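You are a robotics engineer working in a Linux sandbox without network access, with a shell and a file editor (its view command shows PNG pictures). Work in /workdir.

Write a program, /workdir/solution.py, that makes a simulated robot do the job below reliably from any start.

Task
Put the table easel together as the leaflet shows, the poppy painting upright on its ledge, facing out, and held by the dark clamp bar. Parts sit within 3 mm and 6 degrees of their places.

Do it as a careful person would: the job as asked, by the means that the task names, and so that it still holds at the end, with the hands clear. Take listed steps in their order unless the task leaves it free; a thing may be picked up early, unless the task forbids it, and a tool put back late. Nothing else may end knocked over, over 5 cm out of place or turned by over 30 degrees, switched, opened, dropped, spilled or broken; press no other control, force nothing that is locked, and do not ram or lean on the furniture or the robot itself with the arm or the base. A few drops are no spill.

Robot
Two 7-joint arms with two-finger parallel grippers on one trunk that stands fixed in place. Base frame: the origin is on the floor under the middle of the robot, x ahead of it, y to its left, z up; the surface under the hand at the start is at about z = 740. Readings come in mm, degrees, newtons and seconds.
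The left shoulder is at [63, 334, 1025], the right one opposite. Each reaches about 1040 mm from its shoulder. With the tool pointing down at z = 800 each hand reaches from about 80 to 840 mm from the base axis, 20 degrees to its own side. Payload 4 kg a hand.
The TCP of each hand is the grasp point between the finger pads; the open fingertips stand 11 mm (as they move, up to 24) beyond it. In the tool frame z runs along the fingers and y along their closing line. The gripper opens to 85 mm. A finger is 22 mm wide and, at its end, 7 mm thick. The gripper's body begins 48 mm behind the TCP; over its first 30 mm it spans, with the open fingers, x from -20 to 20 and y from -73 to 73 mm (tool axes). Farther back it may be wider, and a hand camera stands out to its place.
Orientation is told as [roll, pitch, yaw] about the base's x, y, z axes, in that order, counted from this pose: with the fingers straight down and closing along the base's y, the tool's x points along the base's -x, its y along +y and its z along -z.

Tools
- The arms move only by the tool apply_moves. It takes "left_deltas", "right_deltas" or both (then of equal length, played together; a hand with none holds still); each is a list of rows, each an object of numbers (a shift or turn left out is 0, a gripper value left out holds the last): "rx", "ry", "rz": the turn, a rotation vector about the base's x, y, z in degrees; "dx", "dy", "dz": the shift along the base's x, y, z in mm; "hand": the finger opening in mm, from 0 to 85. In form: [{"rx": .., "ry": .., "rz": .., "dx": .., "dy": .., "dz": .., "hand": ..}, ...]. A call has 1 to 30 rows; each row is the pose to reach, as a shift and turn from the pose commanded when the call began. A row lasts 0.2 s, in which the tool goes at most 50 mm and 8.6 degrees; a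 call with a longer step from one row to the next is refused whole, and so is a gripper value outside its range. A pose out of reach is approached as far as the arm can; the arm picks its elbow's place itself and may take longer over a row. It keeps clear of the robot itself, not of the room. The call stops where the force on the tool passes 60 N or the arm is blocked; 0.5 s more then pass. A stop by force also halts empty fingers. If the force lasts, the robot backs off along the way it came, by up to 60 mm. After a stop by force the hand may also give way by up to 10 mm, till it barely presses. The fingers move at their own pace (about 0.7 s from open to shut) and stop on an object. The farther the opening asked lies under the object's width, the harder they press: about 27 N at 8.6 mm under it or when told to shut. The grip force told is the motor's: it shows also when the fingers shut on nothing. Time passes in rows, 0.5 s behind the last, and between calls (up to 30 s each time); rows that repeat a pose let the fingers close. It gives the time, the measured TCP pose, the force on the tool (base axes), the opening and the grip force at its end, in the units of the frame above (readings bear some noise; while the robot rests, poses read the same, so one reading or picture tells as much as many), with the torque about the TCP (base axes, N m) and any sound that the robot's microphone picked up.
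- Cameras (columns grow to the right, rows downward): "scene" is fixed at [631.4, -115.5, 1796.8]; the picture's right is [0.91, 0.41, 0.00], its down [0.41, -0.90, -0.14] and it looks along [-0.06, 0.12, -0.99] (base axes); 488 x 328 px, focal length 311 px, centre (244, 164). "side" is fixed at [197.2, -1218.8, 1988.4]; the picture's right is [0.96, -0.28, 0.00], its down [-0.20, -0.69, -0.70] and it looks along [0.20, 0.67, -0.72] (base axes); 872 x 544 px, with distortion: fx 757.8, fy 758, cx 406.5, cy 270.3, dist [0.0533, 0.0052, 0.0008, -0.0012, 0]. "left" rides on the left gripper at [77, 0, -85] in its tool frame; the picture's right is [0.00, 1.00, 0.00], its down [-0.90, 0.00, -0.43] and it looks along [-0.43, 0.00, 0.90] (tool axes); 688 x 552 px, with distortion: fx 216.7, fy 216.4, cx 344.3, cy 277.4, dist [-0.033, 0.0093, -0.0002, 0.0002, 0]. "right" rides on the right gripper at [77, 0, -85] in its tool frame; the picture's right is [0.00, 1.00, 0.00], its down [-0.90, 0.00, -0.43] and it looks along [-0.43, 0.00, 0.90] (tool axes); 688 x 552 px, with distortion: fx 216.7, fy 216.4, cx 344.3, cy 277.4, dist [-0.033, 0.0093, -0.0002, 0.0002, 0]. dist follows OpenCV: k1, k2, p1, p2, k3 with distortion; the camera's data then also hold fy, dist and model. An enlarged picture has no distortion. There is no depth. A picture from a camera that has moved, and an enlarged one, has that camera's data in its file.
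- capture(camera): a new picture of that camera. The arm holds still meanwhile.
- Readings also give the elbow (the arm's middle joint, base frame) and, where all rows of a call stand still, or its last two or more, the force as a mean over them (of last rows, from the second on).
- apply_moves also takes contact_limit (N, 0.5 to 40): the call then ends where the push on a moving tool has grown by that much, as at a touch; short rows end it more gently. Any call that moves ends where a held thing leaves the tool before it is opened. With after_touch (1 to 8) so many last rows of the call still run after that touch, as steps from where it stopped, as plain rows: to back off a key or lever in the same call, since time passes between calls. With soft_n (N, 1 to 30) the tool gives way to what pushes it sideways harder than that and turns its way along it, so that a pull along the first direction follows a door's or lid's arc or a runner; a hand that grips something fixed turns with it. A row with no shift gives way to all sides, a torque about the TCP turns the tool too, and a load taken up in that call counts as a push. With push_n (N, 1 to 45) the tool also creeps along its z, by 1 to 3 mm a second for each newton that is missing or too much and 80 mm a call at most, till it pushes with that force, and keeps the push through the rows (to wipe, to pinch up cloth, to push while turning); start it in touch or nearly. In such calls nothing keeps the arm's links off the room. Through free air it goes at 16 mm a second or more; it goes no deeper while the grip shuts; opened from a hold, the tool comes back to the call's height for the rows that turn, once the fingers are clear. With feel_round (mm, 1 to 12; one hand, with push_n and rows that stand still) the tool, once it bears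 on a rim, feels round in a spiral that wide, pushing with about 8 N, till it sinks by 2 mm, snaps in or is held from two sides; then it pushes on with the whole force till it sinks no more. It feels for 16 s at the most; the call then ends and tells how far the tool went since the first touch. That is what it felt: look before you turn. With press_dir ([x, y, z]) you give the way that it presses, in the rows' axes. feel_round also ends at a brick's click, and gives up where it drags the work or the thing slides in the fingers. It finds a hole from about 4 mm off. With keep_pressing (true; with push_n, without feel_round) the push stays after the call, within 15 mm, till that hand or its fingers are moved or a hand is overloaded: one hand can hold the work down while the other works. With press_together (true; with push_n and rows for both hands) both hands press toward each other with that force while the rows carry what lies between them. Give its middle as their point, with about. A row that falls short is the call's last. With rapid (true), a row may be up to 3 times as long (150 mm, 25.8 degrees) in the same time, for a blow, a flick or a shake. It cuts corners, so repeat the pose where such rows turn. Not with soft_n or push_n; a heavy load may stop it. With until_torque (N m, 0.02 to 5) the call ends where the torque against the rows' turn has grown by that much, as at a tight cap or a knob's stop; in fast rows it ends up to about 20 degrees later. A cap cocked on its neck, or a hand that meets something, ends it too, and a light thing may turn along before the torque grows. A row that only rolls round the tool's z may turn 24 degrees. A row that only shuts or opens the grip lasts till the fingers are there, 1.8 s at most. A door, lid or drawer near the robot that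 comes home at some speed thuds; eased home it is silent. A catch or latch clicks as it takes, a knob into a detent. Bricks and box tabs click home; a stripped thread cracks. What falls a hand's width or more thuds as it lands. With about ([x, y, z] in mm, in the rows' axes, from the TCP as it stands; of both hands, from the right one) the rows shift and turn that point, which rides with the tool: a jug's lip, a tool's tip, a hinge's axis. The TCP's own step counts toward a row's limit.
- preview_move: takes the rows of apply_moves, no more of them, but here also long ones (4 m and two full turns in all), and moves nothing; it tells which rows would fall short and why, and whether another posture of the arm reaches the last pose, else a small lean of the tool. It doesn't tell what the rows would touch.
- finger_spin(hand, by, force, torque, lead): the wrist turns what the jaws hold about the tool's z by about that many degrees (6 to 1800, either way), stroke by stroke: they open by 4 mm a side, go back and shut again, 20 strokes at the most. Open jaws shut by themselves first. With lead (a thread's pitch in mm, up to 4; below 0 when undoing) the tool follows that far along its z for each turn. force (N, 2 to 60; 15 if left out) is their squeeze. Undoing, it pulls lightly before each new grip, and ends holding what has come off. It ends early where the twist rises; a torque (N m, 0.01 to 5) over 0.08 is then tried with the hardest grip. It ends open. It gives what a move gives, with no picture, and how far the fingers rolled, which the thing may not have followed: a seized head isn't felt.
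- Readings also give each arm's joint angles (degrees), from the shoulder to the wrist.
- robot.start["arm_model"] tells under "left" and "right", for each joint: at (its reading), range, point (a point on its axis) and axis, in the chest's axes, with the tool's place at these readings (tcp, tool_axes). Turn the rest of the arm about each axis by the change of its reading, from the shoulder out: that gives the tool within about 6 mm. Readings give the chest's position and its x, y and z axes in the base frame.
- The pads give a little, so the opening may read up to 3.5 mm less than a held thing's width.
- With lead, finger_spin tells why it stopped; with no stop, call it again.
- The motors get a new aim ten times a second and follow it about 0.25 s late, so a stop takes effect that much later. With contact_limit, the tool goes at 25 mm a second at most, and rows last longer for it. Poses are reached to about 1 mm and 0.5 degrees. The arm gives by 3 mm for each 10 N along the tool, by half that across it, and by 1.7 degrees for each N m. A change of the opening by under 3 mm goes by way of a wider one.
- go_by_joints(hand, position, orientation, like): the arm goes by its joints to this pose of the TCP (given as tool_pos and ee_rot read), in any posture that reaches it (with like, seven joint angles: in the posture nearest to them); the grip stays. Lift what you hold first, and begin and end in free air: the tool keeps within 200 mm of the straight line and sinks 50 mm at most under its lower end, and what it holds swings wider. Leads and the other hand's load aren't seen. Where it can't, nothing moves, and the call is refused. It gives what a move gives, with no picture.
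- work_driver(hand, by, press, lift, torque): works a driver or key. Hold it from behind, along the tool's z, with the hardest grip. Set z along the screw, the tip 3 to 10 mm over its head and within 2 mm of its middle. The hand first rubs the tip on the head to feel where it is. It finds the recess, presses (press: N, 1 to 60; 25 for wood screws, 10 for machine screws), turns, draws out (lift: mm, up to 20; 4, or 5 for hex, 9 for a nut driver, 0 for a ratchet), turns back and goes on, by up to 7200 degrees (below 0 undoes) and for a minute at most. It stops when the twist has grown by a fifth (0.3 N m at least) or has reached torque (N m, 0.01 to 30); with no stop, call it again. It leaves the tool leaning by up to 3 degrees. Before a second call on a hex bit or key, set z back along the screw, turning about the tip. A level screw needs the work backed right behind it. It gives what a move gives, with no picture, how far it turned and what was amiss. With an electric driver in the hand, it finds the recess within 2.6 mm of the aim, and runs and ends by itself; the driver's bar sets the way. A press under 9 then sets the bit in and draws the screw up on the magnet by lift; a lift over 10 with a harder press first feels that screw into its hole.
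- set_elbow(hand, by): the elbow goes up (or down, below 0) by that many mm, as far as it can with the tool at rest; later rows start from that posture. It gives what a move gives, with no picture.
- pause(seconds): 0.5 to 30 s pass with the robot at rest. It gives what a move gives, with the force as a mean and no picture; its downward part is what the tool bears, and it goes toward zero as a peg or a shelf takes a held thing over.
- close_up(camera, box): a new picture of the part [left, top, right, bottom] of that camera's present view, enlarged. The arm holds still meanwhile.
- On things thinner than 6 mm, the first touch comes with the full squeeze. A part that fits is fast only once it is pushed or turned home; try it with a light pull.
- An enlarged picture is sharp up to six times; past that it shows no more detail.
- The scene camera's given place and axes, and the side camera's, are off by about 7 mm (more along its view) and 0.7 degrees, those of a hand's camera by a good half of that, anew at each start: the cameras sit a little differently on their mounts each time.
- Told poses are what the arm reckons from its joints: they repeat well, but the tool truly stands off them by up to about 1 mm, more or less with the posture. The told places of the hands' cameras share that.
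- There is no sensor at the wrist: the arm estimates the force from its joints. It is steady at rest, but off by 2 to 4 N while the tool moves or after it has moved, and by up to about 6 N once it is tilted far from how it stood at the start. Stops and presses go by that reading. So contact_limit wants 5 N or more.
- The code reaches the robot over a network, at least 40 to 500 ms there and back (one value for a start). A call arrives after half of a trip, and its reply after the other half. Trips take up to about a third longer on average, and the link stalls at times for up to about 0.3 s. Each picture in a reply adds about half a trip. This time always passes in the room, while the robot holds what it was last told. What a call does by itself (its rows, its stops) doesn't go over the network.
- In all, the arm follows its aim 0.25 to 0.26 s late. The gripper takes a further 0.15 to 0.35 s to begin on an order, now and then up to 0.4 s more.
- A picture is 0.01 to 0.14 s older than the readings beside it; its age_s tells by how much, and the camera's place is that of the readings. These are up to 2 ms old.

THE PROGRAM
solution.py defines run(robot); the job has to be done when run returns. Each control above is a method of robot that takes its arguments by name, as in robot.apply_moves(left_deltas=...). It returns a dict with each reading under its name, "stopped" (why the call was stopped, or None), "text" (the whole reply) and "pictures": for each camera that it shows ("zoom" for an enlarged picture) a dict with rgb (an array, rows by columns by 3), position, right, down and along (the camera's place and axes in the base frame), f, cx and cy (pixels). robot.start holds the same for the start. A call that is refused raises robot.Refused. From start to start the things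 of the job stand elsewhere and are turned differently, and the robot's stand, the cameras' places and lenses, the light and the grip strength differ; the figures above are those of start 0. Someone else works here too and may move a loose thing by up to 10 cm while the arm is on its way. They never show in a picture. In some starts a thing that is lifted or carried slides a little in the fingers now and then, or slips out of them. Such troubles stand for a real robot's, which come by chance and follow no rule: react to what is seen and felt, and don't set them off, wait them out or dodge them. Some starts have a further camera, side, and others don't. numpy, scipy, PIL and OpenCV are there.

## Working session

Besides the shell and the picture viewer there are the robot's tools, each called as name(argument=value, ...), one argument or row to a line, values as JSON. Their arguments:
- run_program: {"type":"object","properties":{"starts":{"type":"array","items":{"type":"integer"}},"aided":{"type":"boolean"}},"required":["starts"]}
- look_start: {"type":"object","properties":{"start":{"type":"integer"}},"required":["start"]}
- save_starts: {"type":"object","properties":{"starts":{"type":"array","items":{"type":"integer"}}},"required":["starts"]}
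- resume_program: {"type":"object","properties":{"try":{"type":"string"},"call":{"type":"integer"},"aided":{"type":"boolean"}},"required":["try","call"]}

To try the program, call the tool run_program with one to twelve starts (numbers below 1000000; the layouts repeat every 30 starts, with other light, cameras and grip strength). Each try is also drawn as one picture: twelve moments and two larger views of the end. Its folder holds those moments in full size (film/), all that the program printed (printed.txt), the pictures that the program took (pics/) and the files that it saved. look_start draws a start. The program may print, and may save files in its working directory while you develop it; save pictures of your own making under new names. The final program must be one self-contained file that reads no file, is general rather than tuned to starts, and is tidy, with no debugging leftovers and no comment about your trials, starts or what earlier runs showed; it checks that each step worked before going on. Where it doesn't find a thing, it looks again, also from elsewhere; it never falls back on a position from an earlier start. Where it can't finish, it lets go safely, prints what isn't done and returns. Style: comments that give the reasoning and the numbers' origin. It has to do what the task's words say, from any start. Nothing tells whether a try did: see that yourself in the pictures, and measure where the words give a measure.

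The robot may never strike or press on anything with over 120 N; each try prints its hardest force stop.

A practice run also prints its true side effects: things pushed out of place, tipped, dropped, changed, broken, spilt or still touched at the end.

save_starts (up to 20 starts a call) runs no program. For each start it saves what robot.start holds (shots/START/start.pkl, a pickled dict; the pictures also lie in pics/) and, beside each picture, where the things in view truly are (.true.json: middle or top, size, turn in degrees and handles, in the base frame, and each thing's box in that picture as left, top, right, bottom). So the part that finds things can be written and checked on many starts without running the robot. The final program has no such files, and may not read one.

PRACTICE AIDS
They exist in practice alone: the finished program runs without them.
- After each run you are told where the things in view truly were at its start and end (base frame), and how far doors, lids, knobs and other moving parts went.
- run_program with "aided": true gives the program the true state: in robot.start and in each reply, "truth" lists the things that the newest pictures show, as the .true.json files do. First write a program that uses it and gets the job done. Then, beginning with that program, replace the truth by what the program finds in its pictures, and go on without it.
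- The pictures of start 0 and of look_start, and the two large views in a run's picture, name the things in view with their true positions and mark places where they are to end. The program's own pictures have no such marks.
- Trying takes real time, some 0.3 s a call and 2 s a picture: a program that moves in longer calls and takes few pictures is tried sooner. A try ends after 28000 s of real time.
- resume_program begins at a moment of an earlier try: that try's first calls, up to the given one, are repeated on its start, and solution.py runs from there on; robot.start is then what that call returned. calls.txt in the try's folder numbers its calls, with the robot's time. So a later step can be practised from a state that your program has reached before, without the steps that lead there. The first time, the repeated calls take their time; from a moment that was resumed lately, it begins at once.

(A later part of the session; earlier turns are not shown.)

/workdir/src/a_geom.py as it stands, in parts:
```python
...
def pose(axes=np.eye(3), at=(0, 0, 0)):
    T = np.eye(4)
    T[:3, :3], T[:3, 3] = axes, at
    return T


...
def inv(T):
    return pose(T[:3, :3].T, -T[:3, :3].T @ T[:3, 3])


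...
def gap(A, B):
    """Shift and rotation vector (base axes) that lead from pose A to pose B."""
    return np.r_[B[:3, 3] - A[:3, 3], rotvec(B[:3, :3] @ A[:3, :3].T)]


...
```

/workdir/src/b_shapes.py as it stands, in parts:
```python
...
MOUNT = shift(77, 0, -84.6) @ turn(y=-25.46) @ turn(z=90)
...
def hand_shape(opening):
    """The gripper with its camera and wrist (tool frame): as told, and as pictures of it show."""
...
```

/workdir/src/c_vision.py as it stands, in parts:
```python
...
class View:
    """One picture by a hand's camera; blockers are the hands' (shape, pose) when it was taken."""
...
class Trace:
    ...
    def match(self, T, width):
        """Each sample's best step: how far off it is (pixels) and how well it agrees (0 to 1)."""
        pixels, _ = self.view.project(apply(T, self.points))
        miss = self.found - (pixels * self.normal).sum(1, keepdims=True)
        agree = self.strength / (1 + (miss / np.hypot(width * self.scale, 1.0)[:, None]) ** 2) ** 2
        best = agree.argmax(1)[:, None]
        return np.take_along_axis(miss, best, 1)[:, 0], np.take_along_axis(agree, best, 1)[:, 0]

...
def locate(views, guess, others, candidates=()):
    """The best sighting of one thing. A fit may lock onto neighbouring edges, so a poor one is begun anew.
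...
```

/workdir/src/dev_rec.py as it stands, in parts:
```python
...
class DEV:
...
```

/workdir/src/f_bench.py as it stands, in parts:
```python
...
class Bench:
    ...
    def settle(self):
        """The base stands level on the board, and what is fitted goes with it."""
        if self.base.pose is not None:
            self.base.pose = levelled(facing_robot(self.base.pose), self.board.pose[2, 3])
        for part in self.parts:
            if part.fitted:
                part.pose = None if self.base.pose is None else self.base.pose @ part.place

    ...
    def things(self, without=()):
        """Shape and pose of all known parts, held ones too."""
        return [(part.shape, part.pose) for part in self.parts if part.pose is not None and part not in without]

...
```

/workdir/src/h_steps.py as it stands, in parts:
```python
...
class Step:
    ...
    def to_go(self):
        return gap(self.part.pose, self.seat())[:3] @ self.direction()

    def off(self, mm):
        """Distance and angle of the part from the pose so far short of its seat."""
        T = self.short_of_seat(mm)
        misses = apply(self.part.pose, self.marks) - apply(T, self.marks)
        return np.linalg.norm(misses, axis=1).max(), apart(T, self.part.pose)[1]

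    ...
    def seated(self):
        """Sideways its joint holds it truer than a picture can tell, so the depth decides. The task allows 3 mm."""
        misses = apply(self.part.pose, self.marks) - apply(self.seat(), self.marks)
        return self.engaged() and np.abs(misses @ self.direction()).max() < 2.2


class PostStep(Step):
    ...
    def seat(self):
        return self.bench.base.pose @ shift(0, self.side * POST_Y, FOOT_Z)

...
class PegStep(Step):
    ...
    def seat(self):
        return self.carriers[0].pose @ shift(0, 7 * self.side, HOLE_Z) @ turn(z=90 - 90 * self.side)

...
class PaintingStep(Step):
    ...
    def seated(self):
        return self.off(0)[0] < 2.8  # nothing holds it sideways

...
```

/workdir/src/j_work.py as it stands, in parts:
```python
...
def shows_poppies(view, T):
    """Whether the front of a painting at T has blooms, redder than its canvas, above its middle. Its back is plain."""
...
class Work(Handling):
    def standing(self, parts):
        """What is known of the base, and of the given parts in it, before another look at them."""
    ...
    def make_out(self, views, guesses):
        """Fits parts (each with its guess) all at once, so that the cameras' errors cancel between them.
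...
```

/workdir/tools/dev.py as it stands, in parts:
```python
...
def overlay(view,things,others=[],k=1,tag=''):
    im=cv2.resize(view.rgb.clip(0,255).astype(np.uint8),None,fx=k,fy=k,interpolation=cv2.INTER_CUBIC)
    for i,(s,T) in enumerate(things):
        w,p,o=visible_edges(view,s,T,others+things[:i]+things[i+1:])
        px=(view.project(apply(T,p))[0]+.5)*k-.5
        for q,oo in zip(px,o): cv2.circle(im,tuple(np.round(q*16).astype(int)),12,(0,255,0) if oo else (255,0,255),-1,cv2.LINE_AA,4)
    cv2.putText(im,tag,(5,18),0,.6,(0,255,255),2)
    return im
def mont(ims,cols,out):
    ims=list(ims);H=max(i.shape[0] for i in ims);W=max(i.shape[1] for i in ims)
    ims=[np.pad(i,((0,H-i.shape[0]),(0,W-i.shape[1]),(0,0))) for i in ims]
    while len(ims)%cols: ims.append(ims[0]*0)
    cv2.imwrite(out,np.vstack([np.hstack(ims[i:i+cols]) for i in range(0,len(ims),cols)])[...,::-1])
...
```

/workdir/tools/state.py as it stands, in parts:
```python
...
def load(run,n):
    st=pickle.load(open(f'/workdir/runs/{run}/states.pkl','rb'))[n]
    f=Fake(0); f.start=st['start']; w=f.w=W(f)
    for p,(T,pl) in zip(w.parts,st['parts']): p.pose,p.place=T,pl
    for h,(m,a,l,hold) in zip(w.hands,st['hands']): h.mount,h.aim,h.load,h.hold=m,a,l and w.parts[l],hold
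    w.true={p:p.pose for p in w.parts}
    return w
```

```bash
cd /workdir && cat > /tmp/basem.py <<'E'
import re,glob,collections
S=collections.defaultdict(list)
for f in sorted(glob.glob('runs/05[3-8]*/dev.txt')+glob.glob('runs/04[6-9]*/dev.txt')+glob.glob('runs/050*/dev.txt')):
    buf=[]
    for l in open(f):
        if m:=re.match(r'  moved \[.*?\] (.*?) \[.*\((.*?), (\d+)\)',l):
            if int(m[3])>100: buf.append((m[1],float(m[2]),int(m[3])))
        elif m:=re.match(r'INSPECT (.*?) \d+',l):
            for n,s,k in buf: S[m[1].split()[-1],n].append((s,k,f[5:-8].replace('_start','/')))
            buf=[]
for k in sorted(S): print(k,len(S[k]),sorted(S[k])[:5])
E
python3 /tmp/basem.py | cut -c1-200
cat > /tmp/chk.py <<'E'
exec(open('/workdir/tools/dev.py').read())
import json
st=pickle.load(open('/workdir/runs/058_start186/states.pkl','rb'))[297]
class R: start=st['start']
w=Work(R)
class Rc: truth=None; n=0
DEV.rec=Rc
for p,(T,f) in zip(w.parts,st['parts']): p.pose,p.place=T,f
for h,(m,a,l,hold) in zip(w.hands,st['hands']): h.mount=m
class FH:
    mount=w.hands[0].mount
views=[]
for n in (339,342):
    j=json.load(open(f'/workdir/runs/057_start186/pics/{n}_zoom.json')); j['rgb']=cv2.imread(f'/workdir/runs/057_start186/pics/{n}_zoom.png')[:,:,::-1]
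    h=FH(); C=pose(Rotation.from_matrix(np.c_[j['right'],j['down'],j['along']]).as_matrix(),j['position']); h.at=C@inv(MOUNT)
    views.append(View(j,h,[(hand_shape(85),h.at)]))
seen=locate(views,w.standing([])[w.base],w.things([w.base])); print(seen.support,gap(w.base.pose,seen.pose))
w.base.pose=seen.pose; w.settle()
done=[s for s in w.steps if s.part.fitted]
there=w.make_out(views,w.standing([s.part for s in done]))
print([(s.title,there.get(s.part),bool(s.seated()),round(float(s.to_go()),1),round(float(s.off(0)[0]),1)) for s in done])
s=done[-1]; print(gap(s.seat(),s.part.pose)); print([shows_poppies(v,w.painting.pose) for v in views])
mont([overlay(v,w.things(),[],1,'') for v in views],2,'/workdir/v/chk.png')
E
OMP_NUM_THREADS=1 python3 /tmp/chk.py
```

```text
('bar', 'base') 181 [(0.67, 238, '054/174'), (0.71, 157, '058/199'), (0.71, 168, '058/199'), (0.71, 241, '054/174'), (0.74, 373, '054/174')]
('bar', 'clamp bar') 186 [(0.93, 449, '054/175'), (0.93, 477, '054/172'), (0.94, 447, '053/166'), (0.94, 456, '050/152'), (0.94, 541, '058/191')]
('bar', 'post') 252 [(0.81, 138, '050/150'), (0.88, 104, '058/198'), (0.88, 138, '053/165'), (0.89, 176, '053/166'), (0.89, 184, '054/175')]
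('ledge', 'base') 194 [(0.8, 568, '053/157'), (0.81, 582, '053/157'), (0.82, 657, '058/198'), (0.83, 671, '058/198'), (0.84, 625, '058/191')]
('ledge', 'ledge') 194 [(0.73, 995, '050/146'), (0.79, 441, '058/191'), (0.79, 455, '053/165'), (0.8, 415, '054/175'), (0.8, 454, '050/151')]
('ledge', 'post') 388 [(0.87, 350, '050/144'), (0.87, 420, '053/162'), (0.88, 351, '050/134'), (0.88, 361, '054/174'), (0.88, 422, '054/174')]
('painting', 'base') 206 [(0.76, 938, '054/169'), (0.76, 968, '054/169'), (0.78, 965, '050/146'), (0.78, 983, '050/146'), (0.81, 170, '050/146')]
('painting', 'ledge') 207 [(0.78, 475, '054/169'), (0.8, 536, '053/159'), (0.82, 485, '053/166'), (0.82, 515, '054/175'), (0.82, 535, '058/196')]
('painting', 'painting') 202 [(0.58, 278, '050/146'), (0.61, 251, '054/177'), (0.77, 241, '050/146'), (0.84, 192, '050/151'), (0.86, 144, '050/146')]
('painting', 'post') 347 [(0.78, 176, '053/163'), (0.78, 242, '053/159'), (0.79, 189, '054/173'), (0.79, 193, '053/159'), (0.79, 196, '054/172')]
('peg', 'base') 396 [(0.84, 155, '050/134'), (0.86, 132, '058/194'), (0.86, 159, '050/134'), (0.86, 169, '050/134'), (0.89, 133, '050/151')]
('peg', 'peg') 284 [(0.52, 177, '058/191'), (0.54, 180, '058/191'), (0.82, 184, '058/191'), (0.84, 182, '058/191'), (0.89, 182, '058/191')]
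('peg', 'post') 349 [(0.88, 738, '058/191'), (0.89, 741, '058/191'), (0.9, 738, '058/191'), (0.91, 114, '058/197'), (0.92, 116, '053/161')]
('post', 'base') 396 [(0.88, 448, '053/165'), (0.88, 547, '058/191'), (0.88, 601, '053/159'), (0.9, 464, '054/175'), (0.9, 539, '053/165')]
('post', 'post') 342 [(0.78, 223, '049/134'), (0.87, 161, '050/154'), (0.89, 160, '054/167'), (0.9, 104, '054/173'), (0.9, 142, '058/201')]
('rail', 'base') 184 [(0.79, 233, '050/154'), (0.81, 273, '050/154'), (0.83, 439, '053/166'), (0.83, 507, '053/166'), (0.84, 205, '058/201')]
('rail', 'post') 32 [(0.85, 121, '058/196'), (0.86, 116, '053/166'), (0.88, 101, '058/196'), (0.88, 141, '053/166'), (0.9, 113, '053/159')]
('rail', 'top rail') 184 [(0.84, 332, '050/151'), (0.9, 345, '058/198'), (0.92, 353, '058/195'), (0.92, 358, '053/162'), (0.93, 328, '053/159')]
0.9567425163341752 [-0.83  0.18 -0.    0.07  0.04 -0.12]
  moved [-0.4  -0.12  0.02  0.08 -0.03  0.04] base [422.75 -83.94 766.94] [ 0.08 -0.03 -0.16] (0.97, 459) err None
  moved [-0.49 -0.02  0.25 -0.08 -0.64  0.3 ] post [421.44 -23.63 881.17] [-0.08 -0.64  0.1 ] (0.93, 123) err None
  moved [-0.35 -0.3   0.3   0.3  -0.64  0.28] post [ 421.17 -144.78  881.22] [ 0.3  -0.64  0.08] (0.92, 178) err None
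  moved [-0.49 -0.21  0.11  0.08 -0.03  0.04] peg [423.6  -16.42 813.95] [-2.97  1.85 -2.06] (0.0, 0) err None
  moved [-0.39 -0.21 -0.08  0.08 -0.03  0.04] peg [ 423.02 -151.66  813.79] [  -0.89    5.   -178.1 ] (0.0, 0) err None
  moved [-0.51 -0.46  0.49  0.29 -0.65  0.06] ledge [406.36 -84.49 834.11] [ 0.22 -3.62 -0.09] (0.85, 498) err None
  moved [-0.32  0.21  0.04 -0.17 -0.21 -0.06] painting [395.94 -83.18 893.55] [-0.01  9.31 -0.13] (0.99, 625) err None
[('left post', np.True_, True, 0.2, 0.8), ('right post', np.True_, True, 0.4, 0.8), ('left peg', None, True, 0.3, 1.5), ('right peg', None, True, 0.2, 1.2), ('ledge', np.True_, True, -0.1, 0.9), ('painting', np.True_, True, 0.6, 1.7)]
[ 0.9   1.28  0.56 -0.02  0.04 -0.05]
poppies 0.30814153211954654 71.03344481605352
poppies 0.323943661971831 70.5609756097561
[np.True_, np.True_]
```

```bash
cd /workdir && for d in runs/0[2-5]*_start*; do f=$d/dev.txt; [ -f $f ] || f=$d/printed.txt; if ! grep -q gremlin $d/solution.py 2>/dev/null; then n=$(grep -c -E "slipped out|slid too far" $f); [ "$n" -gt 0 ] && echo -n "${d#runs/}:$n "; fi; done; echo
```

```text
027_start0:1 027_start1:1 027_start14:3 027_start3:1 029_start0:1 029_start1:1 029_start14:1 029_start3:1 030_start11:1 031_start15:2 031_start16:1 031_start17:3 031_start20:1 031_start22:3 034_start16:2 034_start18:1 034_start27:3 035_start18:2 035_start26:2 035_start32:2 035_start34:1 035_start39:2 037_start121:1 037_start126:3 037_start129:1 037_start130:1 037_start131:1 038_start126:1 045_start138:1 050_start148:1 053_start156:1 053_start161:1 055_start178:1 058_start191:6 058_start197:2 058_start198:1 
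```

run_program(
  starts=[14,15,16,17,22,26,27,32,39,126,191,197],
  aided=true,
)

```text
start 14: the program ran to its end; ended at 812 s after 435 calls; force stops 0; side effects: none; picture: runs/059_start14/film.png
truly, at the start (base frame, mm): easel post middle [420.0, 219.0, 763.0], turned 86.0 degrees; easel peg middle [415.0, 16.0, 755.0], turned -164.0 degrees; easel post middle [420.0, -289.0, 763.0], turned 94.0 degrees; easel peg middle [415.0, -86.0, 755.0], turned -164.0 degrees; easel ledge middle [519.0, 248.0, 770.0], turned 89.0 degrees; poppy painting middle [565.0, -275.0, 808.0], turned -90.0 degrees; dark clamp bar middle [613.0, 274.0, 763.0], turned 81.0 degrees; easel top rail middle [488.0, -348.0, 763.0], turned -102.0 degrees; easel base middle [525.0, -35.0, 767.0], turned -90.0 degrees; table easel drawing board middle [520.0, -35.0, 751.0], turned -90.0 degrees; table easel leaflet middle [835.0, -69.0, 873.0], turned -84.0 degrees
truly, at the end (base frame, mm): easel post middle [524.0, 24.0, 881.0], turned 90.0 degrees; easel peg middle [525.0, 33.0, 813.0], turned 166.0 degrees; easel post middle [523.0, -96.0, 881.0], turned 90.0 degrees; easel peg middle [524.0, -104.0, 813.0], turned 13.0 degrees; easel ledge middle [508.0, -35.0, 834.0], turned -90.0 degrees; poppy painting middle [498.0, -35.0, 893.0], turned -90.0 degrees; dark clamp bar middle [516.0, -36.0, 960.0], turned -90.0 degrees; easel top rail middle [522.0, -36.0, 999.0], turned -91.0 degrees
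The ledge: it had to be set down otherwise first.
The ledge: it slipped out of the fingers.
The ledge: it had to be set down otherwise first.
The painting: it slipped out of the fingers.
The easel is together and has been checked.
cpu 201 real 1356

start 15: the program ran to its end; ended at 718 s after 403 calls; force stops 0; side effects: none; picture: runs/059_start15/film.png
truly, at the start (base frame, mm): easel post middle [320.0, 219.0, 763.0], turned 95.0 degrees; easel peg middle [315.0, 16.0, 755.0], turned -164.0 degrees; easel post middle [320.0, -289.0, 763.0], turned 86.0 degrees; easel peg middle [315.0, -86.0, 755.0], turned -164.0 degrees; easel ledge middle [378.0, 262.0, 770.0], turned -93.0 degrees; poppy painting middle [465.0, -275.0, 808.0], turned -90.0 degrees; dark clamp bar middle [472.0, 239.0, 763.0], turned 89.0 degrees; easel top rail middle [380.0, -285.0, 763.0], turned -90.0 degrees; easel base middle [425.0, -35.0, 767.0], turned -90.0 degrees; table easel drawing board middle [420.0, -35.0, 751.0], turned -90.0 degrees; table easel leaflet middle [688.0, -150.0, 873.0], turned -89.0 degrees
truly, at the end (base frame, mm): easel post middle [423.0, 25.0, 881.0], turned 90.0 degrees; easel peg middle [425.0, 33.0, 813.0], turned 166.0 degrees; easel post middle [423.0, -95.0, 881.0], turned 90.0 degrees; easel peg middle [424.0, -103.0, 813.0], turned 13.0 degrees; easel ledge middle [408.0, -35.0, 834.0], turned -90.0 degrees; poppy painting middle [397.0, -34.0, 893.0], turned -90.0 degrees; dark clamp bar middle [416.0, -35.0, 960.0], turned -90.0 degrees; easel top rail middle [422.0, -35.0, 999.0], turned 89.0 degrees; table easel leaflet middle [688.0, -150.0, 873.0], turned -89.0 degrees
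The left post: it had to be set down otherwise first.
The easel is together and has been checked.
cpu 165 real 1230

start 16: the program ran to its end; ended at 737 s after 359 calls; force stops 0; side effects: none; picture: runs/059_start16/film.png
truly, at the start (base frame, mm): easel post middle [320.0, 319.0, 763.0], turned 81.0 degrees; easel peg middle [315.0, 116.0, 755.0], turned -164.0 degrees; easel post middle [320.0, -189.0, 763.0], turned 98.0 degrees; easel peg middle [315.0, 14.0, 755.0], turned -164.0 degrees; easel ledge middle [392.0, 320.0, 770.0], turned -90.0 degrees; poppy painting middle [465.0, -175.0, 808.0], turned -90.0 degrees; dark clamp bar middle [560.0, 355.0, 760.0], turned 166.0 degrees; easel top rail middle [512.0, -183.0, 755.0], turned -98.0 degrees; easel base middle [425.0, 65.0, 767.0], turned -90.0 degrees; table easel drawing board middle [420.0, 65.0, 751.0], turned -90.0 degrees; table easel leaflet middle [743.0, 73.0, 873.0], turned -89.0 degrees
truly, at the end (base frame, mm): easel post middle [423.0, 123.0, 881.0], turned 90.0 degrees; easel peg middle [424.0, 132.0, 813.0], turned 11.0 degrees; easel post middle [422.0, 3.0, 881.0], turned 90.0 degrees; easel peg middle [423.0, -5.0, 813.0], turned 15.0 degrees; easel ledge middle [408.0, 64.0, 834.0], turned -90.0 degrees; poppy painting middle [397.0, 65.0, 893.0], turned -90.0 degrees; dark clamp bar middle [415.0, 63.0, 960.0], turned -90.0 degrees; easel top rail middle [421.0, 63.0, 999.0], turned 89.0 degrees
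The easel is together and has been checked.
cpu 189 real 1310

start 17: the program ran to its end; ended at 766 s after 376 calls; force stops 0; side effects: none; picture: runs/059_start17/film.png
truly, at the start (base frame, mm): easel post middle [470.0, 269.0, 763.0], turned 86.0 degrees; easel peg middle [465.0, 66.0, 755.0], turned -164.0 degrees; easel post middle [470.0, -239.0, 763.0], turned 93.0 degrees; easel peg middle [465.0, -36.0, 755.0], turned -164.0 degrees; easel ledge middle [542.0, 270.0, 770.0], turned -90.0 degrees; poppy painting middle [615.0, -225.0, 808.0], turned -90.0 degrees; dark clamp bar middle [698.0, 306.0, 759.0], turned -158.0 degrees; easel top rail middle [533.0, -282.0, 762.0], turned 105.0 degrees; easel base middle [575.0, 15.0, 767.0], turned -90.0 degrees; table easel drawing board middle [570.0, 15.0, 751.0], turned -90.0 degrees; table easel leaflet middle [865.0, -60.0, 873.0], turned -82.0 degrees
truly, at the end (base frame, mm): easel post middle [574.0, 76.0, 881.0], turned 90.0 degrees; easel peg middle [575.0, 84.0, 813.0], turned 166.0 degrees; easel post middle [575.0, -44.0, 881.0], turned 90.0 degrees; easel peg middle [576.0, -53.0, 813.0], turned 14.0 degrees; easel ledge middle [560.0, 15.0, 834.0], turned -90.0 degrees; poppy painting middle [549.0, 15.0, 893.0], turned -90.0 degrees; dark clamp bar middle [567.0, 16.0, 960.0], turned -90.0 degrees; easel top rail middle [573.0, 16.0, 999.0], turned 90.0 degrees
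The left post: it slipped out of the fingers.
The easel is together and has been checked.
cpu 168 real 1257

start 22: the program ran to its end; ended at 762 s after 405 calls; force stops 0; side effects: none; picture: runs/059_start22/film.png
truly, at the start (base frame, mm): easel post middle [370.0, 269.0, 763.0], turned 80.0 degrees; easel peg middle [365.0, 66.0, 755.0], turned -164.0 degrees; easel post middle [370.0, -239.0, 763.0], turned 99.0 degrees; easel peg middle [365.0, -36.0, 755.0], turned -164.0 degrees; easel ledge middle [489.0, 353.0, 769.0], turned -100.0 degrees; poppy painting middle [515.0, -225.0, 808.0], turned -90.0 degrees; dark clamp bar middle [601.0, 234.0, 759.0], turned 101.0 degrees; easel top rail middle [430.0, -235.0, 763.0], turned -90.0 degrees; easel base middle [475.0, 15.0, 767.0], turned -90.0 degrees; table easel drawing board middle [470.0, 15.0, 751.0], turned -90.0 degrees; table easel leaflet middle [770.0, -49.0, 873.0], turned -89.0 degrees
truly, at the end (base frame, mm): easel post middle [473.0, 75.0, 881.0], turned 90.0 degrees; easel peg middle [474.0, 83.0, 813.0], turned 167.0 degrees; easel post middle [473.0, -46.0, 881.0], turned 90.0 degrees; easel peg middle [475.0, -54.0, 813.0], turned 14.0 degrees; easel ledge middle [458.0, 14.0, 834.0], turned -90.0 degrees; poppy painting middle [447.0, 13.0, 893.0], turned -90.0 degrees; dark clamp bar middle [466.0, 15.0, 960.0], turned -90.0 degrees; easel top rail middle [472.0, 14.0, 999.0], turned 90.0 degrees
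The ledge: it had to be set down otherwise first.
The ledge: it had to be set down otherwise first.
The easel is together and has been checked.
cpu 232 real 1397

start 26: the program ran to its end; ended at 748 s after 410 calls; force stops 0; side effects: none; picture: runs/059_start26/film.png
truly, at the start (base frame, mm): easel post middle [470.0, 319.0, 763.0], turned 85.0 degrees; easel peg middle [465.0, 116.0, 755.0], turned -164.0 degrees; easel post middle [470.0, -189.0, 763.0], turned 94.0 degrees; easel peg middle [465.0, 14.0, 755.0], turned -164.0 degrees; easel ledge middle [550.0, 354.0, 770.0], turned 91.0 degrees; poppy painting middle [615.0, -175.0, 808.0], turned -90.0 degrees; dark clamp bar middle [638.0, 293.0, 763.0], turned 92.0 degrees; easel top rail middle [696.0, -224.0, 755.0], turned 48.0 degrees; easel base middle [575.0, 65.0, 767.0], turned -90.0 degrees; table easel drawing board middle [570.0, 65.0, 751.0], turned -90.0 degrees
truly, at the end (base frame, mm): easel post middle [575.0, 125.0, 881.0], turned 90.0 degrees; easel peg middle [576.0, 133.0, 813.0], turned 166.0 degrees; easel post middle [574.0, 5.0, 881.0], turned 90.0 degrees; easel peg middle [575.0, -4.0, 813.0], turned 13.0 degrees; easel ledge middle [560.0, 65.0, 834.0], turned -90.0 degrees; poppy painting middle [549.0, 65.0, 893.0], turned -90.0 degrees; dark clamp bar middle [568.0, 65.0, 960.0], turned -90.0 degrees; easel top rail middle [573.0, 64.0, 999.0], turned 89.0 degrees
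The ledge: it had to be set down otherwise first.
The ledge: it slipped out of the fingers.
The ledge: it had to be set down otherwise first.
The easel is together and has been checked.
cpu 189 real 1292

start 27: the program ran to its end; ended at 757 s after 379 calls; force stops 0; side effects: none; picture: runs/059_start27/film.png
truly, at the start (base frame, mm): easel post middle [470.0, 219.0, 763.0], turned 87.0 degrees; easel peg middle [465.0, 16.0, 755.0], turned -164.0 degrees; easel post middle [470.0, -289.0, 763.0], turned 92.0 degrees; easel peg middle [465.0, -86.0, 755.0], turned -164.0 degrees; easel ledge middle [542.0, 220.0, 770.0], turned -90.0 degrees; poppy painting middle [615.0, -275.0, 808.0], turned -90.0 degrees; dark clamp bar middle [685.0, 255.0, 759.0], turned -168.0 degrees; easel top rail middle [532.0, -382.0, 760.0], turned -90.0 degrees; easel base middle [575.0, -35.0, 767.0], turned -90.0 degrees; table easel drawing board middle [570.0, -35.0, 751.0], turned -90.0 degrees
truly, at the end (base frame, mm): easel post middle [573.0, 26.0, 881.0], turned 90.0 degrees; easel peg middle [574.0, 35.0, 813.0], turned 168.0 degrees; easel post middle [573.0, -95.0, 881.0], turned 90.0 degrees; easel peg middle [574.0, -103.0, 813.0], turned 16.0 degrees; easel ledge middle [558.0, -34.0, 833.0], turned -90.0 degrees; poppy painting middle [547.0, -34.0, 893.0], turned -90.0 degrees; dark clamp bar middle [566.0, -35.0, 960.0], turned -90.0 degrees; easel top rail middle [571.0, -35.0, 999.0], turned -90.0 degrees
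The right post: it slipped out of the fingers.
The clamp bar: it slipped out of the fingers.
The easel is together and has been checked.
cpu 167 real 1251

start 32: the program ran to its end; ended at 647 s after 363 calls; force stops 0; side effects: none; picture: runs/059_start32/film.png
truly, at the start (base frame, mm): easel post middle [320.0, 269.0, 763.0], turned 87.0 degrees; easel peg middle [315.0, 66.0, 755.0], turned -164.0 degrees; easel post middle [320.0, -239.0, 763.0], turned 92.0 degrees; easel peg middle [315.0, -36.0, 755.0], turned -164.0 degrees; easel ledge middle [392.0, 270.0, 770.0], turned -90.0 degrees; poppy painting middle [465.0, -225.0, 808.0], turned -90.0 degrees; dark clamp bar middle [536.0, 323.0, 763.0], turned 136.0 degrees; easel top rail middle [380.0, -235.0, 763.0], turned -90.0 degrees; easel base middle [425.0, 15.0, 767.0], turned -90.0 degrees; table easel drawing board middle [420.0, 15.0, 751.0], turned -90.0 degrees
truly, at the end (base frame, mm): easel post middle [423.0, 74.0, 881.0], turned 90.0 degrees; easel peg middle [424.0, 82.0, 813.0], turned 12.0 degrees; easel post middle [423.0, -47.0, 881.0], turned 90.0 degrees; easel peg middle [424.0, -55.0, 813.0], turned 14.0 degrees; easel ledge middle [408.0, 13.0, 834.0], turned -90.0 degrees; poppy painting middle [398.0, 13.0, 893.0], turned -90.0 degrees; dark clamp bar middle [416.0, 13.0, 960.0], turned -90.0 degrees; easel top rail middle [422.0, 14.0, 999.0], turned 90.0 degrees
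The easel is together and has been checked.
cpu 140 real 1118

start 39: the program ran to its end; ended at 743 s after 351 calls; force stops 0; side effects: none; picture: runs/059_start39/film.png
truly, at the start (base frame, mm): easel post middle [420.0, 369.0, 763.0], turned 84.0 degrees; easel peg middle [415.0, 166.0, 755.0], turned -164.0 degrees; easel post middle [420.0, -139.0, 763.0], turned 95.0 degrees; easel peg middle [415.0, 64.0, 755.0], turned -164.0 degrees; easel ledge middle [492.0, 370.0, 770.0], turned -90.0 degrees; poppy painting middle [565.0, -125.0, 808.0], turned -90.0 degrees; dark clamp bar middle [657.0, 386.0, 759.0], turned 167.0 degrees; easel top rail middle [348.0, -92.0, 747.0], turned 92.0 degrees; easel base middle [525.0, 115.0, 767.0], turned -90.0 degrees; table easel drawing board middle [520.0, 115.0, 751.0], turned -90.0 degrees
truly, at the end (base frame, mm): easel post middle [524.0, 175.0, 881.0], turned 90.0 degrees; easel peg middle [525.0, 183.0, 813.0], turned 167.0 degrees; easel post middle [524.0, 55.0, 881.0], turned 90.0 degrees; easel peg middle [525.0, 46.0, 813.0], turned 12.0 degrees; easel ledge middle [509.0, 115.0, 834.0], turned -90.0 degrees; poppy painting middle [498.0, 114.0, 893.0], turned -90.0 degrees; dark clamp bar middle [517.0, 114.0, 960.0], turned -90.0 degrees; easel top rail middle [523.0, 115.0, 999.0], turned -90.0 degrees; easel base middle [526.0, 115.0, 767.0], turned -90.0 degrees
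The easel is together and has been checked.
cpu 141 real 1181

start 126: the program ran to its end; ended at 628 s after 305 calls; force stops 0; side effects: none; picture: runs/059_start126/film.png
truly, at the start (base frame, mm): easel post middle [320.0, 169.0, 763.0], turned 85.0 degrees; easel peg middle [315.0, -34.0, 755.0], turned -164.0 degrees; easel post middle [320.0, -339.0, 763.0], turned 94.0 degrees; easel peg middle [315.0, -136.0, 755.0], turned -164.0 degrees; easel ledge middle [392.0, 170.0, 770.0], turned -90.0 degrees; poppy painting middle [465.0, -325.0, 808.0], turned -90.0 degrees; dark clamp bar middle [507.0, 227.0, 763.0], turned 108.0 degrees; easel top rail middle [529.0, -374.0, 755.0], turned -65.0 degrees; table easel leaflet middle [706.0, -47.0, 873.0], turned -84.0 degrees; easel base middle [425.0, -85.0, 767.0], turned -90.0 degrees; table easel drawing board middle [420.0, -85.0, 751.0], turned -90.0 degrees
truly, at the end (base frame, mm): easel post middle [426.0, -26.0, 881.0], turned 90.0 degrees; easel peg middle [426.0, -18.0, 814.0], turned 166.0 degrees; easel post middle [425.0, -146.0, 881.0], turned 89.0 degrees; easel peg middle [359.0, -236.0, 755.0], turned -43.0 degrees; easel ledge middle [392.0, 170.0, 770.0], turned -90.0 degrees; poppy painting middle [465.0, -325.0, 808.0], turned -90.0 degrees; dark clamp bar middle [507.0, 227.0, 763.0], turned 108.0 degrees; easel top rail middle [529.0, -374.0, 755.0], turned -65.0 degrees
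s place.
The right peg: there is no way to its place.
The right peg: there is no way to its place.
The right peg: there is no way to its place.
The right peg: there is no way to its place.
The right peg: there is no way to its place.
The right peg: there is no way to its place.
The right peg: it slipped out of the fingers.
The right peg: it had to be set down otherwise first.
Not done: right peg, ledge, painting, clamp bar, top rail (10 tries at the right peg came to nothing).
cpu 162 real 1076

start 191: the program ran to its end; ended at 781 s after 379 calls; force stops 0; side effects: none; picture: runs/059_start191/film.png
truly, at the start (base frame, mm): easel post middle [320.0, 219.0, 763.0], turned 86.0 degrees; easel peg middle [315.0, 16.0, 755.0], turned -164.0 degrees; easel post middle [320.0, -289.0, 763.0], turned 94.0 degrees; easel peg middle [315.0, -86.0, 755.0], turned -164.0 degrees; easel ledge middle [392.0, 220.0, 770.0], turned -90.0 degrees; poppy painting middle [465.0, -275.0, 808.0], turned -90.0 degrees; dark clamp bar middle [556.0, 232.0, 759.0], turned 6.0 degrees; easel top rail middle [376.0, -348.0, 763.0], turned 98.0 degrees; easel base middle [425.0, -35.0, 767.0], turned -90.0 degrees; table easel drawing board middle [420.0, -35.0, 751.0], turned -90.0 degrees; table easel leaflet middle [693.0, -98.0, 873.0], turned -87.0 degrees
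truly, at the end (base frame, mm): easel post middle [424.0, 26.0, 881.0], turned 90.0 degrees; easel peg middle [425.0, 34.0, 813.0], turned 166.0 degrees; easel post middle [423.0, -94.0, 881.0], turned 90.0 degrees; easel peg middle [424.0, -103.0, 813.0], turned 14.0 degrees; easel ledge middle [408.0, -34.0, 834.0], turned -90.0 degrees; poppy painting middle [398.0, -34.0, 893.0], turned -90.0 degrees; dark clamp bar middle [416.0, -34.0, 960.0], turned -90.0 degrees; easel top rail middle [422.0, -34.0, 999.0], turned -91.0 degrees
The clamp bar: it slipped out of the fingers.
The easel is together and has been checked.
cpu 164 real 1267

start 197: the program ran to its end; ended at 795 s after 374 calls; force stops 0; side effects: none; picture: runs/059_start197/film.png
truly, at the start (base frame, mm): easel post middle [470.0, 269.0, 763.0], turned 86.0 degrees; easel peg middle [465.0, 66.0, 755.0], turned -164.0 degrees; easel post middle [470.0, -239.0, 763.0], turned 93.0 degrees; easel peg middle [465.0, -36.0, 755.0], turned -164.0 degrees; easel ledge middle [542.0, 270.0, 770.0], turned -90.0 degrees; poppy painting middle [615.0, -225.0, 808.0], turned -90.0 degrees; dark clamp bar middle [698.0, 306.0, 759.0], turned -158.0 degrees; easel top rail middle [533.0, -282.0, 762.0], turned 105.0 degrees; easel base middle [575.0, 15.0, 767.0], turned -90.0 degrees; table easel drawing board middle [570.0, 15.0, 751.0], turned -90.0 degrees; table easel leaflet middle [865.0, -60.0, 873.0], turned -82.0 degrees
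truly, at the end (base frame, mm): easel post middle [575.0, 75.0, 881.0], turned 90.0 degrees; easel peg middle [577.0, 84.0, 813.0], turned 166.0 degrees; easel post middle [575.0, -45.0, 881.0], turned 90.0 degrees; easel peg middle [576.0, -54.0, 813.0], turned 14.0 degrees; easel ledge middle [560.0, 16.0, 834.0], turned -90.0 degrees; poppy painting middle [549.0, 16.0, 893.0], turned -90.0 degrees; dark clamp bar middle [568.0, 16.0, 960.0], turned -90.0 degrees; easel top rail middle [573.0, 16.0, 999.0], turned 89.0 degrees
The top rail: it slipped out of the fingers.
The easel is together and has been checked.
cpu 158 real 1259
```

```bash
cd /workdir && n=$(grep -n "INSPECT left peg" runs/059_start126/dev.txt | tail -1 | cut -d: -f1); grep "^The " runs/059_start126/dev.txt; tail -n +$n runs/059_start126/dev.txt | grep -v -E "cand|framed|^review|^board|  moved" | cut -c1-190 | head -70
```

```text
The right peg: there is no way to its place.
The right peg: there is no way to its place.
The right peg: there is no way to its place.
The right peg: there is no way to its place.
The right peg: there is no way to its place.
The right peg: there is no way to its place.
The right peg: there is no way to its place.
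The right peg: there is no way to its place.
The right peg: it slipped out of the fingers.
The right peg: it had to be set down otherwise first.
INSPECT left peg 160 (array([ 0.65,  0.42,  0.1 , -3.19,  1.15, -1.5 ]), np.True_)
CHECKPOINT 160 cpu 101
   #161 t=328.6 l apply [366.5, 20.6, 940.2] [25.7, -11.5, -94.4] F [-1.6, -0.6, -2.3] o 23.5 0.1 J [115, 31, 87, 126, -54, 32, -83] 
   #163 t=332.9 l apply [444.8, 396.3, 1087.6] [-0.2, -0.2, -134.9] F [0.6, -0.4, 1.3] o 23.5 0.0 J [41, 18, 71, 88, -17, 86, -14] 
   #164 t=335.2 l apply [444.7, 396.2, 1087.7] [-0.2, -0.1, -134.9] F [0.7, -0.7, 1.1] o 85.3 0.1 J [41, 18, 71, 88, -17, 86, -14] 
posture change right 11.089457380693966 [ 34.77  14.7   60.53  88.48 -12.83  84.31 -63.78]
   #166 t=339.8 r apply [440.5, -405.1, 1088.0] [-0.3, 0.0, 135.2] F [1.0, 0.5, -1.5] o 32.4 0.0 J [-27, 11, -19, 86, 3, 82, -37] 
   #167 t=342.1 r apply [440.6, -405.1, 1087.8] [-0.3, 0.0, 135.2] F [1.1, 0.9, -1.1] o 85.3 0.2 J [-27, 11, -19, 86, 3, 82, -37] 
   #168 t=346.6 r go_by [440.8, -405.4, 1087.9] [0.1, 0.0, 89.9] F [0.5, 0.9, -0.8] o 85.3 0.1 J [34, 14, 60, 88, -12, 84, -63] 
posture change right 13.317058602245131 [ 16.45  11.05  34.74  87.97  -6.32  82.95 -71.44]
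   #169 t=348.9 r go_by [440.4, -406.1, 1087.9] [-0.2, 0.0, 89.9] F [0.5, -0.3, -1.2] o 85.3 0.0 J [15, 10, 33, 88, -6, 82, -71] 
   #171 t=353.1 r apply [313.7, -167.1, 836.2] [0.2, -13.2, 89.0] F [1.7, 0.4, -0.9] o 27.5 0.0 J [27, 19, 9, 136, -38, 25, -75] 
grasp right peg 1 2 0
pick peg [ 315.2  -135.83  754.45] [ -38.94    0.76 -175.73] (1.0, 93) err [ 0.2   0.17 -0.55]
   #173 t=354.8 r apply [314.7, -163.0, 821.7] [0.2, -13.1, 90.0] F [1.5, -0.8, -2.7] o 27.5 0.2 J [25, 21, 6, 136, -41, 22, -71] 
   #174 t=357.4 r apply [315.1, -153.3, 777.7] [0.2, -13.1, 90.0] F [1.6, -0.1, -0.8] o 27.5 0.0 J [17, 30, -6, 137, -53, 11, -60] {'contact_limit': 10}
   #175 t=359.1 r apply [315.2, -153.3, 778.0] [0.2, -13.1, 90.1] F [3.0, -0.1, -0.7] o 14.0 38.9 J [17, 30, -6, 137, -53, 11, -60] 
   #176 t=361.4 r apply [315.0, -152.6, 823.0] [0.2, -13.1, 90.1] F [0.8, 0.3, -2.2] o 14.0 38.9 J [28, 21, 7, 135, -41, 23, -73] 
posture change right 10.613176828956371 [ 42.    19.    74.21  88.65 -18.3   86.2  -57.4 ]
   #178 t=366.6 r apply [440.2, -404.9, 1088.6] [0.3, 0.0, 90.1] F [1.2, -0.2, -1.5] o 14.0 38.5 J [14, 11, 31, 87, -5, 83, -72] 
   #179 t=369.1 r go_by [440.2, -405.6, 1087.9] [0.3, 0.2, 90.2] F [0.5, 0.6, -0.6] o 14.0 38.1 J [40, 18, 71, 88, -16, 85, -58] 
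The right peg: there is no way to its place.
CHECKPOINT 181 cpu 105
posture change right 10.636323841709313 [ 42.    19.    74.21  88.65 -18.3   86.2  -57.4 ]
   #182 t=371.6 r go_by [440.2, -405.6, 1087.9] [0.3, 0.2, 90.2] F [0.1, 0.4, -0.6] o 14.0 39.3 J [40, 18, 71, 88, -16, 85, -58] 
The right peg: there is no way to its place.
   #184 t=377.0 r apply [315.2, -153.8, 823.0] [-0.4, -13.3, 89.7] F [0.8, -0.9, -1.4] o 14.0 38.2 J [58, 27, 47, 137, -62, 37, -49] 
   #185 t=379.7 r apply [315.0, -153.1, 778.0] [-0.5, -13.4, 89.8] F [1.6, 0.1, 0.9] o 14.0 39.5 J [51, 35, 40, 139, -80, 34, -32] {'contact_limit': 10}
   #186 t=381.3 r apply [315.1, -153.1, 778.0] [0.0, -13.2, 89.7] F [0.9, -0.4, -1.4] o 23.5 0.1 J [52, 35, 40, 139, -78, 35, -33] 
   #187 t=383.6 r apply [315.5, -166.9, 836.4] [0.0, -13.2, 89.7] F [0.8, -0.5, -1.8] o 23.5 0.1 J [57, 24, 49, 137, -56, 38, -52] 
   #189 t=387.0 r apply [232.1, -58.0, 1055.0] [-0.2, -0.3, 89.9] F [0.3, 0.3, -1.7] o 23.5 0.0 J [133, 22, 103, 104, -22, 81, -115] 
   #192 t=389.8 r apply [343.7, -58.1, 1062.6] [-0.2, -0.2, 89.9] F [0.1, -0.9, -1.1] o 23.5 0.0 J [99, 25, 82, 92, -25, 84, -104] 
CHECKPOINT 193 cpu 108
posture change right 11.156495034585204 [ 34.77  14.7   60.53  88.48 -12.83  84.31 -63.78]
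   #195 t=396.6 r apply [440.5, -405.3, 1088.3] [-0.3, -0.3, 134.9] F [0.8, 0.8, -1.4] o 23.5 0.0 J [31, 13, 55, 88, -11, 84, -20] 
   #196 t=398.7 r apply [440.4, -405.3, 1088.4] [-0.3, -0.3, 134.9] F [0.6, 1.0, -1.0] o 85.3 0.1 J [31, 13, 55, 88, -11, 84, -20] 
   #197 t=401.7 r go_by [440.4, -405.5, 1088.5] [-0.1, -0.1, 89.9] F [0.8, -0.5, -1.0] o 85.3 0.0 J [35, 14, 62, 88, -13, 84, -63] 
posture change right 13.390459266752469 [ 16.45  11.05  34.74  87.97  -6.32  82.95 -71.44]
   #198 t=404.0 r go_by [440.4, -405.4, 1088.4] [0.1, -0.1, 89.9] F [1.6, -0.6, -1.2] o 85.3 0.1 J [17, 11, 35, 87, -6, 83, -71] 
   #200 t=408.1 r apply [314.0, -167.7, 835.7] [-0.3, -12.8, 88.7] F [1.1, 0.0, -1.0] o 27.5 0.1 J [28, 18, 10, 136, -38, 24, -75] 
grasp right peg 1 2 0
pick peg [ 315.19 -135.78  754.65] [ 38.76  -0.94 174.83] (0.99, 93) err [ 0.19  0.22 -0.35]
   #202 t=409.8 r apply [314.6, -163.4, 820.8] [-0.2, -12.8, 89.2] F [1.9, -0.4, -1.2] o 27.5 0.0 J [26, 21, 7, 137, -42, 21, -71] 
   #203 t=412.5 r apply [315.0, -153.8, 777.7] [-0.2, -12.8, 89.2] F [1.0, -1.1, -0.9] o 27.5 0.1 J [17, 30, -6, 138, -54, 9, -60] {'contact_limit': 10}
   #204 t=414.3 r apply [315.2, -153.7, 777.8] [-0.3, -12.8, 89.2] F [2.2, -0.4, -0.7] o 14.0 39.4 J [17, 30, -6, 138, -54, 9, -60] 
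   #205 t=416.6 r apply [314.6, -153.5, 822.3] [-0.2, -12.8, 89.2] F [1.2, -0.2, -1.8] o 14.0 38.7 J [29, 21, 8, 136, -42, 22, -73] 
posture change right 10.627292328857417 [ 42.    19.    74.21  88.65 -18.3   86.2  -57.4 ]
   #207 t=421.8 r apply [440.5, -405.4, 1087.5] [-0.1, 0.3, 90.1] F [1.1, 0.5, -1.3] o 14.0 38.7 J [15, 10, 33, 88, -5, 82, -72] 
   #208 t=424.2 r go_by [440.2, -405.9, 1088.4] [0.3, -0.1, 90.0] F [0.4, -0.4, -1.5] o 14.0 38.4 J [40, 18, 71, 88, -17, 86, -58] 
The right peg: there is no way to its place.
CHECKPOINT 210 cpu 111
posture change right 10.638852206323008 [ 42.    19.    74.21  88.65 -18.3   86.2  -57.4 ]
   #211 t=426.4 r go_by [440.2, -405.9, 1088.6] [0.3, -0.1, 90.1] F [0.7, -0.8, -1.5] o 14.0 38.8 J [40, 18, 71, 88, -17, 86, -58] 
The right peg: there is no way to its place.
   #213 t=431.6 r apply [314.7, -153.2, 821.7] [-0.1, -12.9, 89.0] F [1.3, 0.2, -1.1] o 14.0 38.8 J [58, 27, 47, 137, -62, 36, -51] 
   #214 t=434.3 r apply [315.0, -153.1, 777.7] [-0.2, -12.9, 89.0] F [1.7, 0.7, -1.6] o 14.0 38.8 J [52, 35, 40, 139, -79, 34, -33] {'contact_limit': 10}
   #215 t=435.9 r apply [315.1, -153.1, 777.6] [-0.2, -12.9, 89.1] F [0.6, 0.2, -1.6] o 23.5 0.1 J [52, 35, 40, 139, -79, 34, -33] 
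   #216 t=438.2 r apply [315.2, -166.8, 835.3] [-0.3, -12.9, 89.1] F [2.4, -0.4, -2.2] o 23.5 0.1 J [58, 24, 49, 137, -56, 37, -53] 
   #218 t=441.7 r apply [232.4, -58.4, 1054.1] [-0.2, -0.1, 89.9] F [0.5, -0.5, -0.6] o 23.5 0.1 J [133, 22, 103, 104, -22, 81, -115] 
   #221 t=444.5 r apply [343.4, -57.5, 1062.1] [-0.3, 0.0, 89.9] F [0.3, 0.1, -2.5] o 23.5 0.1 J [99, 25, 82, 92, -25, 84, -104] 
CHECKPOINT 222 cpu 115
posture change right 11.141200535677557 [ 34.77  14.7   60.53  88.48 -12.83  84.31 -63.78]
   #224 t=452.1 r apply [440.9, -405.1, 1087.7] [-0.4, 0.0, 134.8] F [0.3, 0.4, -1.6] o 23.5 0.1 J [31, 13, 55, 88, -11, 83, -20] 
   #225 t=454.5 r apply [440.9, -405.1, 1087.8] [-0.5, 0.0, 134.7] F [0.8, 0.5, -1.0] o 85.3 0.0 J [31, 13, 55, 88, -11, 83, -20] 
   #226 t=457.5 r go_by [440.8, -405.5, 1088.0] [-0.1, 0.0, 90.1] F [0.7, 0.4, -1.1] o 85.3 0.1 J [35, 15, 62, 88, -13, 84, -63] 
posture change right 13.42685252221205 [ 16.45  11.05  34.74  87.97  -6.32  82.95 -71.44]
   #227 t=459.9 r go_by [440.6, -405.7, 1088.2] [0.0, 0.0, 90.0] F [0.9, 1.0, -1.7] o 85.3 0.1 J [15, 11, 34, 87, -6, 82, -71] 
   #229 t=463.9 r apply [314.0, -166.7, 836.4] [-0.2, -12.8, 89.4] F [1.4, -0.8, -1.8] o 28.1 0.1 J [27, 18, 9, 136, -37, 25, -75] 
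grasp right peg 1 2 0
pick peg [ 315.26 -135.04  754.91] [ 38.75  -0.78 174.82] (0.99, 93) err [ 0.26 -0.04 -0.09]
```

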